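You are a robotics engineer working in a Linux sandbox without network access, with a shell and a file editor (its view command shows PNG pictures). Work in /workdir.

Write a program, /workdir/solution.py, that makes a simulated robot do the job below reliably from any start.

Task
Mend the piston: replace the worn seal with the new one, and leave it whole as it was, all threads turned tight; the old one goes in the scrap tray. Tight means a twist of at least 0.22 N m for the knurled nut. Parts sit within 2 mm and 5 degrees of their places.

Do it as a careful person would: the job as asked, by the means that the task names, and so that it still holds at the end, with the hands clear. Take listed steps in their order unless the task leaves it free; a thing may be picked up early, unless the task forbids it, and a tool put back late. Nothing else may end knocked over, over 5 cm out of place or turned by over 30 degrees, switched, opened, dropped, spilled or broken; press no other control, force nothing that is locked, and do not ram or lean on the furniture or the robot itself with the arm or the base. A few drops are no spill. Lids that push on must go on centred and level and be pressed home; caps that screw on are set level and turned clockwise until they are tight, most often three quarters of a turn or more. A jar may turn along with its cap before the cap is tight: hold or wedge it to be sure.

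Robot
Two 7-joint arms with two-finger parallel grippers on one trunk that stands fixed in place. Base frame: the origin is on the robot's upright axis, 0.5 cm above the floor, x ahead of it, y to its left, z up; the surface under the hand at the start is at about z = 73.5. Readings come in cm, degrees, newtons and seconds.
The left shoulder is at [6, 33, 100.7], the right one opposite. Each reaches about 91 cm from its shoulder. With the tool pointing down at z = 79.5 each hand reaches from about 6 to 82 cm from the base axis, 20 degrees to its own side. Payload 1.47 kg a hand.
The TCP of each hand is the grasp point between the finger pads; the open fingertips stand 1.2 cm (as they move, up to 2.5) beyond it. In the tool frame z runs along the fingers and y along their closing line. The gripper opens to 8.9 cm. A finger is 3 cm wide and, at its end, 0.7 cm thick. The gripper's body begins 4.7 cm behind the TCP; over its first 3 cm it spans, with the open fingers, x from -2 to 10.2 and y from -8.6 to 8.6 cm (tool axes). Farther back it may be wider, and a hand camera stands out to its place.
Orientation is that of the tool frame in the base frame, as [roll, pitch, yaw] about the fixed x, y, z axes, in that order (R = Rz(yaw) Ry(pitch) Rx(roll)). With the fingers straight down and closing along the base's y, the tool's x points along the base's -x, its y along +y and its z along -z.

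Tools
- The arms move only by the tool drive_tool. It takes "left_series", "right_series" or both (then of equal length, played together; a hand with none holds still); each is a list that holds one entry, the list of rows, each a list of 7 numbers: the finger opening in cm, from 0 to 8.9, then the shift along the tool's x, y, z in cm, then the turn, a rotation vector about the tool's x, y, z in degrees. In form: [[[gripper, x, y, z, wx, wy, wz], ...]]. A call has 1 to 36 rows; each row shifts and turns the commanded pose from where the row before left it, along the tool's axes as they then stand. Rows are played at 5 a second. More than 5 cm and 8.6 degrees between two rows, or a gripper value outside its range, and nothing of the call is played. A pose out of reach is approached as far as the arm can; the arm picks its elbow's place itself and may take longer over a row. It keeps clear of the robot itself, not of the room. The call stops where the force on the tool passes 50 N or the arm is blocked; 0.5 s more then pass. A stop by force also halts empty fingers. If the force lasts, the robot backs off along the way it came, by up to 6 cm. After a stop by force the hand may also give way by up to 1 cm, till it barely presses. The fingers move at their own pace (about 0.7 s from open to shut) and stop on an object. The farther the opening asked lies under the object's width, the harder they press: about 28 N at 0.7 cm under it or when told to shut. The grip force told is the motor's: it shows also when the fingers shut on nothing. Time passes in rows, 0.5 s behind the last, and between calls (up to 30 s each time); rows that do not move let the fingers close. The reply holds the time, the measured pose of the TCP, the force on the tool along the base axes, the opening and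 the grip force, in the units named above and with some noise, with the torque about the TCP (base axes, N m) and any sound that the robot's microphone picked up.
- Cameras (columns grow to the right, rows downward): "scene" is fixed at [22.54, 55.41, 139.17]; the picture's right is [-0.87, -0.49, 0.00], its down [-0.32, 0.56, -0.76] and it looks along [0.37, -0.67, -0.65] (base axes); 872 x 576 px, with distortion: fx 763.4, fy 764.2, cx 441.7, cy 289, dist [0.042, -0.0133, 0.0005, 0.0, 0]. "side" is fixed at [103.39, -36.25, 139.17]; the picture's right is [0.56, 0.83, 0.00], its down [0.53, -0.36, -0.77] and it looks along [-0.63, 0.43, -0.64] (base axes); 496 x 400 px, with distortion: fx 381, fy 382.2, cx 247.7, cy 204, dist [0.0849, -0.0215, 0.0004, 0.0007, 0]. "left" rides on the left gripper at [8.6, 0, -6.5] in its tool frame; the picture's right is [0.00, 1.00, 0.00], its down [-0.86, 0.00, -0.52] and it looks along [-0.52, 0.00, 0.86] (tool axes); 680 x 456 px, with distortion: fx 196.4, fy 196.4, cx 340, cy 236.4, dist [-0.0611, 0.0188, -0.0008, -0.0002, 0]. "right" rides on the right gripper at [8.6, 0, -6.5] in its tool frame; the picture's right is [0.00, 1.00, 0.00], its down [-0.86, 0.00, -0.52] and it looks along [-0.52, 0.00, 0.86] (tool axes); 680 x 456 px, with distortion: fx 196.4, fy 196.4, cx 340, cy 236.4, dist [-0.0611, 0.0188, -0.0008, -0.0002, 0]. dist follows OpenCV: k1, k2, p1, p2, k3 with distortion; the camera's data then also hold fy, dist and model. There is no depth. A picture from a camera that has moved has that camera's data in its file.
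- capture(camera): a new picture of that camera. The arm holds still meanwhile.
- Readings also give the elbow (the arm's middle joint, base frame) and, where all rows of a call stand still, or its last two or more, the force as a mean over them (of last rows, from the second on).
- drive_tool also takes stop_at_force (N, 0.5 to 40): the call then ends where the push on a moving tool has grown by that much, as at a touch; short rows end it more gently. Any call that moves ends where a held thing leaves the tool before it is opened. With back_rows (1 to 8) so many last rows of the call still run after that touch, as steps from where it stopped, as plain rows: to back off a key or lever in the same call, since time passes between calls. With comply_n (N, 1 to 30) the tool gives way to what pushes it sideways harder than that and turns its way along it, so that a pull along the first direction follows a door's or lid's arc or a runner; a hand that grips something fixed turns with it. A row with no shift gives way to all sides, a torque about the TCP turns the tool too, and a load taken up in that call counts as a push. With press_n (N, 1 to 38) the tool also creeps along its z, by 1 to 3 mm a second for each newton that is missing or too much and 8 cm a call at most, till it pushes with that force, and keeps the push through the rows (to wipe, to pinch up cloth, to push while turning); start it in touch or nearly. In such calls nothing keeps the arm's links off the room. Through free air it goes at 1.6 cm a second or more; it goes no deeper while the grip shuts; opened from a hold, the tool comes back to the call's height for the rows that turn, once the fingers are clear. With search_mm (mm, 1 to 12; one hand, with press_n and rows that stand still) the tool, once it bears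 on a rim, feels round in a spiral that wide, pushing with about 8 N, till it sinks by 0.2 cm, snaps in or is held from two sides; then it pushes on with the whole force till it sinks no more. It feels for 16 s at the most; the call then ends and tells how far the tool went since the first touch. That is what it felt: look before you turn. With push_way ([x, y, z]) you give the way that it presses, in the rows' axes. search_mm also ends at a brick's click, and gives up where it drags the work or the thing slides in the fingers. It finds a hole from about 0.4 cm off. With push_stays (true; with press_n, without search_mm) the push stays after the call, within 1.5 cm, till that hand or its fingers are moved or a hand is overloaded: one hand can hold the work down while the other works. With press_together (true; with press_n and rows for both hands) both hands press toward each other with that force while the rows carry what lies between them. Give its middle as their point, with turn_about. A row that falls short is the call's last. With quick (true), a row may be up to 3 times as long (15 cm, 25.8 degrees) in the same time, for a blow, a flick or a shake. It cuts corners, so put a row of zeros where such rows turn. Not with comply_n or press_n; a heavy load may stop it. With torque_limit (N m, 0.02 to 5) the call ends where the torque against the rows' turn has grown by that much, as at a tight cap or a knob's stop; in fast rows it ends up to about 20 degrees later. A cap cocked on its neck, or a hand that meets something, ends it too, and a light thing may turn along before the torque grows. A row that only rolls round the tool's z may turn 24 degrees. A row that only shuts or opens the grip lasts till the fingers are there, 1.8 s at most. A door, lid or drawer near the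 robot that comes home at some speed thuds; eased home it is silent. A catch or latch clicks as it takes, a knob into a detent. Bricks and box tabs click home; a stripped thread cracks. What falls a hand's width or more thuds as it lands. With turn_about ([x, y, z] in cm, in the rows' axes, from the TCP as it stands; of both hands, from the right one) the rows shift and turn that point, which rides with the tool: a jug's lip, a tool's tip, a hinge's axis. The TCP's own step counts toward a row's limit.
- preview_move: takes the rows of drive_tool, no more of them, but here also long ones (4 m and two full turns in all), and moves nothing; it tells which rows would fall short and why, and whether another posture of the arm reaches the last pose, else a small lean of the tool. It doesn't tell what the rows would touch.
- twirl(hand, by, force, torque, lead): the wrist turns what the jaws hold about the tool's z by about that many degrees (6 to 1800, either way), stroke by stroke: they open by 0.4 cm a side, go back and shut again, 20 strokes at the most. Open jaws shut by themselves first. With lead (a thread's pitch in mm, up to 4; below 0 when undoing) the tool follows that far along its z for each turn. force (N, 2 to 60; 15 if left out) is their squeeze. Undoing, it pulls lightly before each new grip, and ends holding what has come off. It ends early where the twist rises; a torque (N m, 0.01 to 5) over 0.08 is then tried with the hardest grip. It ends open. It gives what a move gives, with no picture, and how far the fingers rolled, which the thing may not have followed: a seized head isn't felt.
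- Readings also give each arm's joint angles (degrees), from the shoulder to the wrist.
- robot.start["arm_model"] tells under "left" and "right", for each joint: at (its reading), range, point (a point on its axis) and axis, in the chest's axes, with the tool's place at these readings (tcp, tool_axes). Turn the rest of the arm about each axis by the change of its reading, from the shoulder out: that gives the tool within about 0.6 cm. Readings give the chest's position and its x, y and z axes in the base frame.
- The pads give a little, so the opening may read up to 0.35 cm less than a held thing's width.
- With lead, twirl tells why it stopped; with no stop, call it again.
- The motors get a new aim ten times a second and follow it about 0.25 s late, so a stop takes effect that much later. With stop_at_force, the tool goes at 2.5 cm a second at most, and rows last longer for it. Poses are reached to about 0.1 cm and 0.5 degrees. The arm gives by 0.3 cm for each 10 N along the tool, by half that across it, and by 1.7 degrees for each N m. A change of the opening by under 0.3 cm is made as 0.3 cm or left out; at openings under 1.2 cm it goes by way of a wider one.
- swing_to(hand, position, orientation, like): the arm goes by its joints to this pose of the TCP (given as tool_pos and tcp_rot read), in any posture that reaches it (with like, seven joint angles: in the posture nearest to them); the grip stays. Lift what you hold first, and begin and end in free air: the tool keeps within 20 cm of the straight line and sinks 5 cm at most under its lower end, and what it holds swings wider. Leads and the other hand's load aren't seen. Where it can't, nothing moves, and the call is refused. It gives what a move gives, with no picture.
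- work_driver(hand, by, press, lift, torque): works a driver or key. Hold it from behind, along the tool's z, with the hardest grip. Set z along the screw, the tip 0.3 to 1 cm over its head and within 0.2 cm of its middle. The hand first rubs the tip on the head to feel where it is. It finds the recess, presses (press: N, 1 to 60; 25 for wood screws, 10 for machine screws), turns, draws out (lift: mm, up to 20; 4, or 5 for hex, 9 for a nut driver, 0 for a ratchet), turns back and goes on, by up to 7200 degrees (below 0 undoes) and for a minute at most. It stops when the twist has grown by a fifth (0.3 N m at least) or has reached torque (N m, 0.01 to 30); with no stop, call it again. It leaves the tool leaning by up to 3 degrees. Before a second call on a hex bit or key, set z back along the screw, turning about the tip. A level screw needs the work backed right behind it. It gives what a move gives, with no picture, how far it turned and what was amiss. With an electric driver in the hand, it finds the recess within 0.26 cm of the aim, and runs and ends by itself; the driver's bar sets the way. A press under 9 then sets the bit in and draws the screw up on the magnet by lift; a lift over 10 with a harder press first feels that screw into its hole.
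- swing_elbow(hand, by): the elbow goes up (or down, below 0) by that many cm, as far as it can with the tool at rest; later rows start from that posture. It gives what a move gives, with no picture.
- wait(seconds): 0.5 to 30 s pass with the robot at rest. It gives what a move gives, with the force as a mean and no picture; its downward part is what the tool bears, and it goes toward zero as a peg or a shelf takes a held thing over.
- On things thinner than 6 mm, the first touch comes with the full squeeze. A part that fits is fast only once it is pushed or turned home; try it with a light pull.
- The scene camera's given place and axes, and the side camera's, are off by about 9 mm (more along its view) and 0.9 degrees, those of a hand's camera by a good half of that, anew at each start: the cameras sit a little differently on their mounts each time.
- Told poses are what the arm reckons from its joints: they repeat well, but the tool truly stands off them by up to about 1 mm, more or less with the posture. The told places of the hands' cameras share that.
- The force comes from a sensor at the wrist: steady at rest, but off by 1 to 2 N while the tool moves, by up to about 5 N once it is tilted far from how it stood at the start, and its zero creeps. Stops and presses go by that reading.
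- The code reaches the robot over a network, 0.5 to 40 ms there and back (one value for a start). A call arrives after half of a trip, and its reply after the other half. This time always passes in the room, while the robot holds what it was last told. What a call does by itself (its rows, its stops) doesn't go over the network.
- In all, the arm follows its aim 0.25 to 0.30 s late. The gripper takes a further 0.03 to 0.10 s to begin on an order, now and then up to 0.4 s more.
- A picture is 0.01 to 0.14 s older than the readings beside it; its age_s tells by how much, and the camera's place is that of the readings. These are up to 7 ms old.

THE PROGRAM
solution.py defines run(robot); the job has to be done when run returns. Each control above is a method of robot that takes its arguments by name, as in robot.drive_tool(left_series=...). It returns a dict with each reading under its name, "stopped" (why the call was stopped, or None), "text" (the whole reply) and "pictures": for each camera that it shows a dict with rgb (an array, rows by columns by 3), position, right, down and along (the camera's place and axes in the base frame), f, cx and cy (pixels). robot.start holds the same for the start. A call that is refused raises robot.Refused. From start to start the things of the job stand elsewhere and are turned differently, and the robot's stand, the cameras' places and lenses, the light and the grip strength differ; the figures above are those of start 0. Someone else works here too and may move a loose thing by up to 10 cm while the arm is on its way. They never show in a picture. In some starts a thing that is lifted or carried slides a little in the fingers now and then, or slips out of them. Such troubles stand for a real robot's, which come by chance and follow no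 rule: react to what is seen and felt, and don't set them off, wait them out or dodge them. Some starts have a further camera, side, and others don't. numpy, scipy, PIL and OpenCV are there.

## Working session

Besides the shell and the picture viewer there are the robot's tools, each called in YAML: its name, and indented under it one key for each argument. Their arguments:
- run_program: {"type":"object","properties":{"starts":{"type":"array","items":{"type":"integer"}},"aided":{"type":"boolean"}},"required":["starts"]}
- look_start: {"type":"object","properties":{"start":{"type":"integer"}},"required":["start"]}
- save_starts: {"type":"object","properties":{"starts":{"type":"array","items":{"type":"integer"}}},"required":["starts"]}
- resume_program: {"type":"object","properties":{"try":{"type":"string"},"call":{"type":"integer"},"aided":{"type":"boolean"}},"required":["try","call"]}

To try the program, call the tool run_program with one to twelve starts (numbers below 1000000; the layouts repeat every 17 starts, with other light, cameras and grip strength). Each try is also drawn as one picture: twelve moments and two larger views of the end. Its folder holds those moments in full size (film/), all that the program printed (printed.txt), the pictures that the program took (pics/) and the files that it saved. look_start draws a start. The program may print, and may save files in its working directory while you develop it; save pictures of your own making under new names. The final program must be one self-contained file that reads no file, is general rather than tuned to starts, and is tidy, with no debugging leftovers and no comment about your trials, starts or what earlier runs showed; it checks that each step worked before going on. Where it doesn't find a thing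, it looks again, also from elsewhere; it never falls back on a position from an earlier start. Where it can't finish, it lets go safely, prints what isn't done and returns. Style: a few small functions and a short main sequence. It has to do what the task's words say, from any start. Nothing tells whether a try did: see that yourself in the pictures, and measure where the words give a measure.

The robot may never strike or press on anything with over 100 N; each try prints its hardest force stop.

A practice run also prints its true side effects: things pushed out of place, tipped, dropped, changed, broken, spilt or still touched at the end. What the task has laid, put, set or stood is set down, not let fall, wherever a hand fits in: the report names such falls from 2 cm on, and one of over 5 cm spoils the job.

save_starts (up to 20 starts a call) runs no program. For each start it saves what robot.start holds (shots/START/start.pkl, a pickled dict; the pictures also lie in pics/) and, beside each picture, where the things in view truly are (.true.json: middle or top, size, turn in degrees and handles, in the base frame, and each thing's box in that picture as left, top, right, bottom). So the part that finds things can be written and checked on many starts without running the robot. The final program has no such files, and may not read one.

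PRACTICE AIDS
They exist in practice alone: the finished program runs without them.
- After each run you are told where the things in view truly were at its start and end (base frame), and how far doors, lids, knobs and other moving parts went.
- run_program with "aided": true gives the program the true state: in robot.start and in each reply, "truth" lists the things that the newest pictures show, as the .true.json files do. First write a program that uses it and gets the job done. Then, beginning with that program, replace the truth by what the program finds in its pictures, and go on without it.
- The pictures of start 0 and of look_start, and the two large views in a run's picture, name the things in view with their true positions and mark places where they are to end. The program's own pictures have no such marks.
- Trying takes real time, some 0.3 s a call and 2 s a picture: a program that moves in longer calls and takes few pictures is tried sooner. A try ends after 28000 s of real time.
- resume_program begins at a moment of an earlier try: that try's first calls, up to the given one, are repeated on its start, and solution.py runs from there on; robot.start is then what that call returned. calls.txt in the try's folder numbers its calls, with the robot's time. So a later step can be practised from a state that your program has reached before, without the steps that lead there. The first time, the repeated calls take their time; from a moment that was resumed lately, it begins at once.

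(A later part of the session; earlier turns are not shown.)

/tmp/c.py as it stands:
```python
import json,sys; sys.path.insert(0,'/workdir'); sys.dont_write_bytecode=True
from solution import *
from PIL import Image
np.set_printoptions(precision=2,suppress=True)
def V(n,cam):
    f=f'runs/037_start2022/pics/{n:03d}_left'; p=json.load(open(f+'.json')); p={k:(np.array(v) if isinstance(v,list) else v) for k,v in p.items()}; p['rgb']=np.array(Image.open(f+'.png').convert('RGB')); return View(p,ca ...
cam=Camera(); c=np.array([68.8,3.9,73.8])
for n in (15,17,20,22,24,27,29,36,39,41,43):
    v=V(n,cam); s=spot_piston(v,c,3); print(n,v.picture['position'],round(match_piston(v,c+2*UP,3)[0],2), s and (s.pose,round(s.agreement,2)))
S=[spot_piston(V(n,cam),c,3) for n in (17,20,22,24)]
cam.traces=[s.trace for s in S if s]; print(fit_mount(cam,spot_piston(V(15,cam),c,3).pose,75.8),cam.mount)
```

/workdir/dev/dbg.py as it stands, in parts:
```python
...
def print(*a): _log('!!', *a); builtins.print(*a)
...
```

run_program:
  starts: [48211,137904,265530,391077,450018,577362,604445,718293,830651,999140]

```text
start 48211: the program ran to its end; ended at 744 s after 282 calls; force stops 0; side effects: none; picture: runs/038_start48211/film.png
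truly, at the start (base frame, cm): filler piston middle [68.8, 3.9, 80.5], turned -87.0 degrees; seal middle [54.1, -21.3, 75.6], turned -86.0 degrees; guide ring middle [68.8, 3.9, 84.2], turned -87.0 degrees; end plate middle [68.8, 3.9, 85.3], turned -87.0 degrees; knurled nut middle [68.8, 3.9, 86.7], turned -87.0 degrees; worn seal middle [68.8, 3.9, 83.0], turned -87.0 degrees; scrap tray top [59.8, 21.5, 75.0], turned -89.0 degrees; service tray middle [54.1, -21.3, 75.2], turned -86.0 degrees; scrap tray middle [59.8, 21.5, 76.1], turned -89.0 degrees
truly, at the end (base frame, cm): filler piston middle [68.8, 3.8, 80.5], turned -87.0 degrees; seal middle [68.9, 3.8, 83.0], turned -60.0 degrees; guide ring middle [68.8, 3.9, 84.2], turned -95.0 degrees; end plate middle [68.8, 3.9, 85.3], turned -98.0 degrees; knurled nut middle [68.8, 3.8, 86.7], turned 53.0 degrees; worn seal middle [59.5, 21.3, 75.6], turned -74.0 degrees; scrap tray top [59.8, 21.5, 75.0], turned -89.0 degrees; service tray middle [54.1, -21.3, 75.2], turned -86.0 degrees; scrap tray middle [59.8, 21.5, 76.1], turned -89.0 degrees
The nut took a twist of 0.35 N m.
The piston is mended.

start 137904: the program ran to its end; ended at 683 s after 250 calls; force stops 0; side effects: none; picture: runs/038_start137904/film.png
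truly, at the start (base frame, cm): filler piston middle [55.8, 4.9, 79.0], turned -83.0 degrees; seal middle [58.2, -18.9, 74.0], turned -94.0 degrees; guide ring middle [55.8, 4.9, 82.6], turned -83.0 degrees; end plate middle [55.8, 4.9, 83.7], turned -83.0 degrees; knurled nut middle [55.8, 4.9, 85.1], turned -83.0 degrees; worn seal middle [55.8, 4.9, 81.4], turned -83.0 degrees; scrap tray top [54.3, 19.8, 73.4], turned -83.0 degrees; scrap tray middle [54.3, 19.8, 74.5], turned -83.0 degrees; service tray middle [58.2, -18.9, 73.6], turned -94.0 degrees
truly, at the end (base frame, cm): filler piston middle [55.8, 4.9, 79.0], turned -83.0 degrees; seal middle [55.8, 4.9, 81.4], turned -72.0 degrees; guide ring middle [55.7, 4.9, 82.6], turned -83.0 degrees; end plate middle [55.7, 4.9, 83.7], turned -83.0 degrees; knurled nut middle [55.8, 4.9, 85.1], turned 55.0 degrees; worn seal middle [54.2, 19.5, 74.0], turned -68.0 degrees; scrap tray top [54.3, 19.8, 73.4], turned -83.0 degrees; scrap tray middle [54.3, 19.8, 74.5], turned -83.0 degrees; service tray middle [58.2, -18.9, 73.6], turned -94.0 degrees
The nut took a twist of 0.36 N m.
The piston is mended.

start 265530: the program ran to its end; ended at 675 s after 239 calls; force stops 0; side effects: none; picture: runs/038_start265530/film.png
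truly, at the start (base frame, cm): filler piston middle [62.3, 10.5, 79.2], turned -81.0 degrees; seal middle [53.5, -13.4, 74.2], turned -78.0 degrees; guide ring middle [62.3, 10.5, 82.8], turned -81.0 degrees; end plate middle [62.3, 10.5, 83.9], turned -81.0 degrees; knurled nut middle [62.3, 10.5, 85.3], turned -81.0 degrees; worn seal middle [62.3, 10.5, 81.6], turned -81.0 degrees; scrap tray top [58.8, 32.2, 73.6], turned -118.0 degrees; service tray middle [53.5, -13.4, 73.8], turned -78.0 degrees; scrap tray middle [58.8, 32.2, 74.7], turned -118.0 degrees
truly, at the end (base frame, cm): filler piston middle [62.3, 10.5, 79.2], turned -81.0 degrees; seal middle [62.3, 10.5, 81.6], turned -64.0 degrees; guide ring middle [62.3, 10.5, 82.8], turned -82.0 degrees; end plate middle [62.4, 10.5, 83.9], turned -84.0 degrees; knurled nut middle [62.3, 10.5, 85.3], turned 35.0 degrees; worn seal middle [58.3, 32.1, 74.2], turned -60.0 degrees; scrap tray top [58.8, 32.2, 73.6], turned -118.0 degrees; scrap tray middle [58.8, 32.2, 74.7], turned -118.0 degrees; service tray middle [53.5, -13.4, 73.8], turned -78.0 degrees
The nut took a twist of 0.40 N m.
The piston is mended.

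start 391077: the program ran to its end; ended at 689 s after 266 calls; force stops 0; side effects: none; picture: runs/038_start391077/film.png
truly, at the start (base frame, cm): filler piston middle [50.0, -2.0, 80.1], turned -76.0 degrees; seal middle [51.3, -28.0, 75.2], turned -84.0 degrees; guide ring middle [50.0, -2.0, 83.8], turned -76.0 degrees; end plate middle [50.0, -2.0, 84.9], turned -76.0 degrees; knurled nut middle [50.0, -2.0, 86.3], turned -76.0 degrees; worn seal middle [50.0, -2.0, 82.6], turned -76.0 degrees; scrap tray top [63.1, 12.6, 74.6], turned -101.0 degrees; service tray middle [51.3, -28.0, 74.8], turned -84.0 degrees; scrap tray middle [63.1, 12.6, 75.7], turned -101.0 degrees
truly, at the end (base frame, cm): filler piston middle [50.0, -2.0, 80.1], turned -76.0 degrees; seal middle [50.0, -2.0, 82.6], turned -55.0 degrees; guide ring middle [50.0, -2.0, 83.8], turned -77.0 degrees; end plate middle [50.0, -2.0, 84.9], turned -78.0 degrees; knurled nut middle [50.0, -2.0, 86.3], turned 76.0 degrees; worn seal middle [62.9, 12.3, 75.2], turned -62.0 degrees; scrap tray top [63.1, 12.5, 74.6], turned -101.0 degrees; service tray middle [51.3, -28.0, 74.8], turned -84.0 degrees
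The nut took a twist of 0.46 N m.
The piston is mended.

start 450018: the program ran to its end; ended at 682 s after 255 calls; force stops 0; side effects: none; picture: runs/038_start450018/film.png
truly, at the start (base frame, cm): filler piston middle [63.5, 4.1, 79.4], turned -104.0 degrees; seal middle [72.8, -21.1, 74.5], turned -64.0 degrees; guide ring middle [63.5, 4.1, 83.1], turned -104.0 degrees; end plate middle [63.5, 4.1, 84.2], turned -104.0 degrees; knurled nut middle [63.5, 4.1, 85.6], turned -104.0 degrees; worn seal middle [63.5, 4.1, 81.9], turned -104.0 degrees; scrap tray top [65.9, 23.4, 73.9], turned -90.0 degrees; scrap tray middle [65.9, 23.4, 75.0], turned -90.0 degrees
truly, at the end (base frame, cm): filler piston middle [63.5, 4.1, 79.4], turned -104.0 degrees; seal middle [63.5, 4.1, 81.9], turned -43.0 degrees; guide ring middle [63.4, 4.1, 83.1], turned -104.0 degrees; end plate middle [63.4, 4.2, 84.2], turned -103.0 degrees; knurled nut middle [63.5, 4.1, 85.6], turned 52.0 degrees; worn seal middle [65.4, 23.2, 74.5], turned -86.0 degrees; scrap tray top [65.9, 23.4, 73.9], turned -90.0 degrees; scrap tray middle [65.9, 23.4, 75.0], turned -90.0 degrees
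The nut took a twist of 0.35 N m.
The piston is mended.

start 577362: the program ran to its end; ended at 717 s after 272 calls; force stops 0; side effects: none; picture: runs/038_start577362/film.png
truly, at the start (base frame, cm): filler piston middle [55.8, 5.9, 79.5], turned -81.0 degrees; seal middle [58.9, -21.7, 74.6], turned -94.0 degrees; guide ring middle [55.8, 5.9, 83.2], turned -81.0 degrees; end plate middle [55.8, 5.9, 84.3], turned -81.0 degrees; knurled nut middle [55.8, 5.9, 85.7], turned -81.0 degrees; worn seal middle [55.8, 5.9, 82.0], turned -81.0 degrees; scrap tray top [56.0, 23.9, 74.0], turned -71.0 degrees; scrap tray middle [56.0, 23.9, 75.1], turned -71.0 degrees; service tray middle [58.9, -21.7, 74.2], turned -94.0 degrees
truly, at the end (base frame, cm): filler piston middle [55.8, 5.9, 79.5], turned -81.0 degrees; seal middle [55.9, 5.9, 82.0], turned -77.0 degrees; guide ring middle [55.8, 5.9, 83.2], turned -98.0 degrees; end plate middle [55.8, 5.8, 84.3], turned -84.0 degrees; knurled nut middle [55.8, 5.9, 85.6], turned 74.0 degrees; worn seal middle [56.1, 23.7, 74.6], turned -63.0 degrees; scrap tray top [56.0, 23.8, 74.0], turned -71.0 degrees; scrap tray middle [56.0, 23.8, 75.1], turned -71.0 degrees; service tray middle [58.9, -21.7, 74.2], turned -94.0 degrees
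Trouble: the guide ring is not in the fingers.
The nut took a twist of 0.38 N m.
The piston is mended.

start 604445: the program ran to its end; ended at 672 s after 252 calls; force stops 0; side effects: none; picture: runs/038_start604445/film.png
truly, at the start (base frame, cm): filler piston middle [45.2, -0.7, 79.0], turned -71.0 degrees; seal middle [47.3, -25.2, 74.0], turned -88.0 degrees; guide ring middle [45.2, -0.7, 82.6], turned -71.0 degrees; end plate middle [45.2, -0.7, 83.7], turned -71.0 degrees; knurled nut middle [45.2, -0.7, 85.1], turned -71.0 degrees; worn seal middle [45.2, -0.7, 81.4], turned -71.0 degrees; scrap tray top [57.6, 17.2, 73.4], turned -87.0 degrees; scrap tray middle [57.6, 17.2, 74.5], turned -87.0 degrees; service tray middle [47.3, -25.2, 73.6], turned -88.0 degrees
truly, at the end (base frame, cm): filler piston middle [45.2, -0.7, 79.0], turned -71.0 degrees; seal middle [45.2, -0.7, 81.4], turned -65.0 degrees; guide ring middle [45.2, -0.7, 82.6], turned -73.0 degrees; end plate middle [45.2, -0.7, 83.7], turned -73.0 degrees; knurled nut middle [45.2, -0.7, 85.1], turned -113.0 degrees; worn seal middle [57.6, 17.0, 74.0], turned -52.0 degrees; scrap tray top [57.6, 17.2, 73.4], turned -87.0 degrees; service tray middle [47.3, -25.3, 73.6], turned -88.0 degrees; scrap tray middle [57.6, 17.2, 74.5], turned -87.0 degrees
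The nut took a twist of 0.40 N m.
The piston is mended.

start 718293: the program ran to its end; ended at 678 s after 258 calls; force stops 0; side effects: none; picture: runs/038_start718293/film.png
truly, at the start (base frame, cm): filler piston middle [50.0, -2.0, 80.6], turned -76.0 degrees; seal middle [51.3, -28.0, 75.6], turned -84.0 degrees; guide ring middle [50.0, -2.0, 84.2], turned -76.0 degrees; end plate middle [50.0, -2.0, 85.3], turned -76.0 degrees; knurled nut middle [50.0, -2.0, 86.7], turned -76.0 degrees; worn seal middle [50.0, -2.0, 83.0], turned -76.0 degrees; scrap tray top [63.1, 12.6, 75.0], turned -101.0 degrees; service tray middle [51.3, -28.0, 75.2], turned -84.0 degrees; scrap tray middle [63.1, 12.6, 76.1], turned -101.0 degrees
truly, at the end (base frame, cm): filler piston middle [50.0, -2.0, 80.6], turned -76.0 degrees; seal middle [50.0, -2.0, 83.0], turned -51.0 degrees; guide ring middle [50.0, -2.0, 84.2], turned -74.0 degrees; end plate middle [50.0, -2.0, 85.3], turned -76.0 degrees; knurled nut middle [50.0, -2.0, 86.7], turned 75.0 degrees; worn seal middle [62.9, 12.5, 75.6], turned -62.0 degrees; scrap tray top [63.1, 12.6, 75.0], turned -101.0 degrees; service tray middle [51.3, -27.9, 75.2], turned -84.0 degrees
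The nut took a twist of 0.37 N m.
The piston is mended.

start 830651: the program ran to its end; ended at 695 s after 250 calls; force stops 0; side effects: none; picture: runs/038_start830651/film.png
truly, at the start (base frame, cm): filler piston middle [56.3, 9.6, 80.0], turned -83.0 degrees; seal middle [52.4, -15.8, 75.0], turned -79.0 degrees; guide ring middle [56.3, 9.6, 83.6], turned -83.0 degrees; end plate middle [56.3, 9.6, 84.7], turned -83.0 degrees; knurled nut middle [56.3, 9.6, 86.1], turned -83.0 degrees; worn seal middle [56.3, 9.6, 82.4], turned -83.0 degrees; scrap tray top [53.8, 28.6, 74.4], turned -78.0 degrees; service tray middle [52.4, -15.8, 74.6], turned -79.0 degrees; scrap tray middle [53.8, 28.6, 75.5], turned -78.0 degrees; piston leaflet middle [80.1, 16.8, 87.3], turned -83.0 degrees
truly, at the end (base frame, cm): filler piston middle [56.3, 9.6, 80.0], turned -83.0 degrees; seal middle [56.3, 9.6, 82.4], turned -66.0 degrees; guide ring middle [56.3, 9.6, 83.6], turned -83.0 degrees; end plate middle [56.3, 9.6, 84.7], turned -83.0 degrees; knurled nut middle [56.3, 9.6, 86.1], turned 51.0 degrees; worn seal middle [53.8, 28.2, 75.0], turned -64.0 degrees; scrap tray top [53.9, 28.6, 74.4], turned -78.0 degrees; scrap tray middle [53.9, 28.6, 75.5], turned -78.0 degrees; service tray middle [52.4, -15.7, 74.6], turned -79.0 degrees
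Trouble: the knurled nut is not in the fingers.
The nut took a twist of 0.42 N m.
The piston is mended.

start 999140: the program ran to its end; ended at 1098 s after 396 calls; force stops 0; side effects: none; picture: runs/038_start999140/film.png
truly, at the start (base frame, cm): filler piston middle [68.8, 3.9, 79.1], turned -87.0 degrees; seal middle [54.1, -21.3, 74.2], turned -86.0 degrees; guide ring middle [68.8, 3.9, 82.8], turned -87.0 degrees; end plate middle [68.8, 3.9, 83.9], turned -87.0 degrees; knurled nut middle [68.8, 3.9, 85.2], turned -87.0 degrees; worn seal middle [68.8, 3.9, 81.6], turned -87.0 degrees; scrap tray top [59.8, 21.5, 73.6], turned -89.0 degrees; service tray middle [54.1, -21.3, 73.8], turned -86.0 degrees
truly, at the end (base frame, cm): filler piston middle [68.8, 3.8, 79.1], turned -87.0 degrees; seal middle [68.8, 3.8, 81.6], turned -54.0 degrees; guide ring middle [68.7, 3.8, 82.8], turned -87.0 degrees; end plate middle [68.7, 3.8, 83.9], turned -90.0 degrees; knurled nut middle [76.7, 9.1, 74.1], turned -13.0 degrees; worn seal middle [59.5, 21.2, 74.2], turned -75.0 degrees; scrap tray top [59.8, 21.5, 73.6], turned -89.0 degrees; service tray middle [54.1, -21.3, 73.8], turned -86.0 degrees; scrap tray middle [59.8, 21.5, 74.7], turned -89.0 degrees
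Trouble: the knurled nut is not in the fingers.
Trouble: the fingers do not get round the knurled nut.
Trouble: the fingers do not get round the knurled nut.
Trouble: the fingers do not get round the knurled nut.
Trouble: the fingers do not get round the knurled nut.
Trouble: the fingers do not get round the knurled nut.
Trouble: the fingers do not get round the knurled nut.
Trouble: the fingers do not get round the knurled nut.
Trouble: the fingers do not get round the knurled nut.
Not done: refit the knurled nut.
```

```bash
cd /workdir && sed -i 's/_left/_right/; s/(15,17,20,22,24,27,29,36,39,41,43)/(147,149,151,154,156)/; s/(17,20,22,24)/(149,151,154,156)/; s/V(15,cam)/V(147,cam)/' /tmp/c.py && python3 /tmp/c.py; python3 - <<'EOF'
from PIL import Image
import glob,json
fs=sorted(glob.glob('runs/038_start999140/pics/*_left.png'))[-3:]+sorted(glob.glob('runs/038_start999140/film/*'))[-4:-3]
W=Image.new('RGB',(1100,740))
for i,f in enumerate(fs):
    im=Image.open(f).convert('RGB')
    if i<3: im=im.crop((150,60,530,315)).resize((550,370),Image.LANCZOS)
    else: im.thumbnail((550,370))
    W.paste(im,((i%2)*550,(i//2)*370)); print(f)
W.save('tmp/a.png')
EOF
awk '$1>205 && $1<250{printf "%s:%s:%s ",$1,$2,substr($4,1,3)}' runs/038_start999140/calls.txt
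```

```text
147 [57.32  2.94 96.37] 0.57 (array([ 68.98,   3.88,  75.96, 183.29]), np.float64(1.0))
149 [64.9   5.55 96.32] 0.62 (array([ 68.87,   3.76,  75.92, 183.36]), np.float64(1.0))
151 [ 52.08   8.19 108.88] 0.59 (array([ 68.82,   3.81,  76.13, 182.94]), np.float64(1.0))
154 [54.97 -2.89 96.39] 0.55 (array([ 68.93,   3.85,  76.02, 183.27]), np.float64(1.0))
156 [58.11  0.68 96.45] 0.56 (array([ 69.01,   3.96,  76.07, 183.34]), np.float64(1.0))
0.9494949494949495 [-0.27 -0.34  0.01 -0.33  0.39  0.86]
runs/038_start999140/pics/423_left.png
runs/038_start999140/pics/429_left.png
runs/038_start999140/pics/431_left.png
runs/038_start999140/film/08_559s.png
206:503.5:dri 207:504.5:dri 208:505.9:dri 209:509.1:dri 210:510.3:dri 211:510.3:cap 212:512.0:dri 213:515.5:dri 214:516.5:dri 215:519.1:dri 216:520.9:dri 217:520.9:cap 218:522.3:dri 219:526.9:dri 220:526.9:cap 221:530.0:dri 222:531.6:dri 223:538.4:dri 224:540.1:dri 225:540.2:cap 226:541.9:dri 227:543.5:dri 228:546.8:dri 229:547.8:dri 230:550.0:dri 231:552.6:dri 232:553.7:dri 233:553.8:cap 234:555.4:dri 235:558.5:dri 236:559.5:dri 237:561.7:dri 238:563.5:dri 239:563.5:cap 240:564.9:dri 241:569.6:dri 242:569.7:cap 243:572.9:dri 244:574.5:dri 245:581.1:dri 246:582.9:dri 247:582.9:cap 248:584.6:dri 249:586.0:dri 
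```

View /workdir/tmp/a.png

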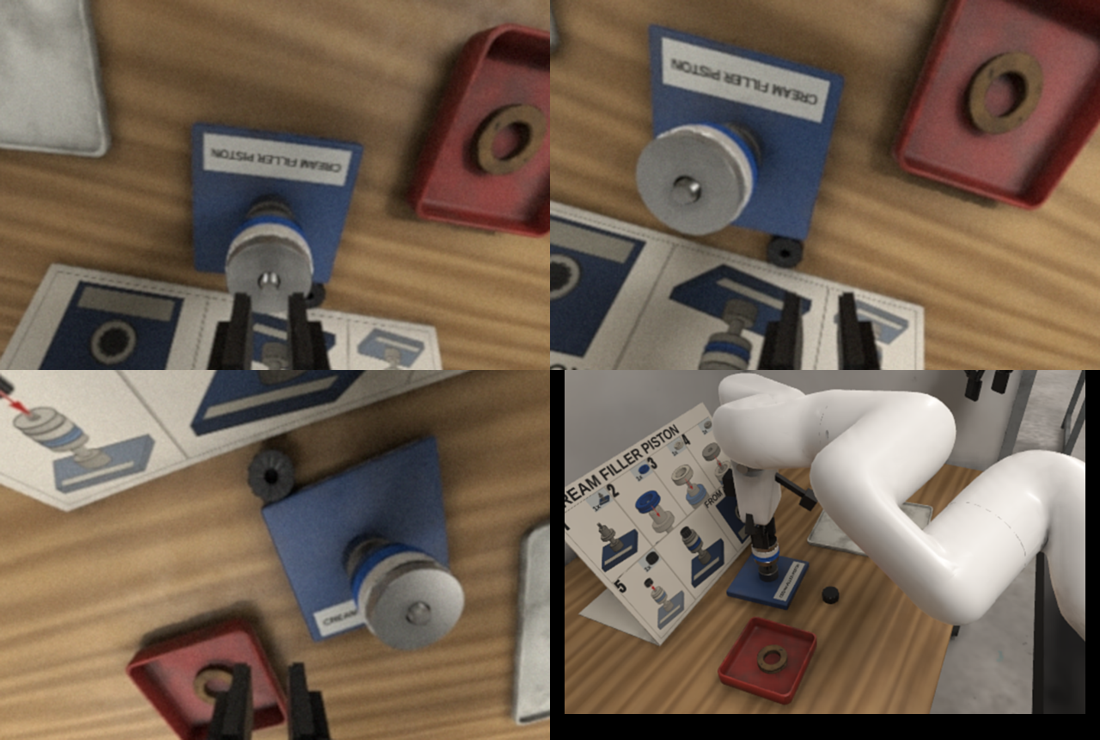

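```bash
cd /workdir && cmp solution.py runs/038_start999140/solution.py && cmp solution.py runs/036_start2006/solution.py && echo identical && python3 -m py_compile solution.py && grep -c 'truth\|pickle\|open(' solution.py; cat runs/03[678]_*/printed.txt | grep -v 'twist of' | sort | uniq -c; grep -l 'not in the fingers' runs/03[678]_*/printed.txt | wc -l; grep -h 'twist of' runs/03[678]_*/printed.txt | sort | sed -n '1p;$p'
```

```text
identical
0
      1 Not done: refit the knurled nut.
     26 The piston is mended.
      1 Trouble: the end plate is not in the fingers.
      8 Trouble: the fingers do not get round the knurled nut.
      4 Trouble: the guide ring is not in the fingers.
      3 Trouble: the knurled nut is not in the fingers.
      4 Trouble: the new seal is not where it was seen.
      1 Trouble: the views of the piston do not agree.
6
The nut took a twist of 0.35 N m.
The nut took a twist of 0.46 N m.
```

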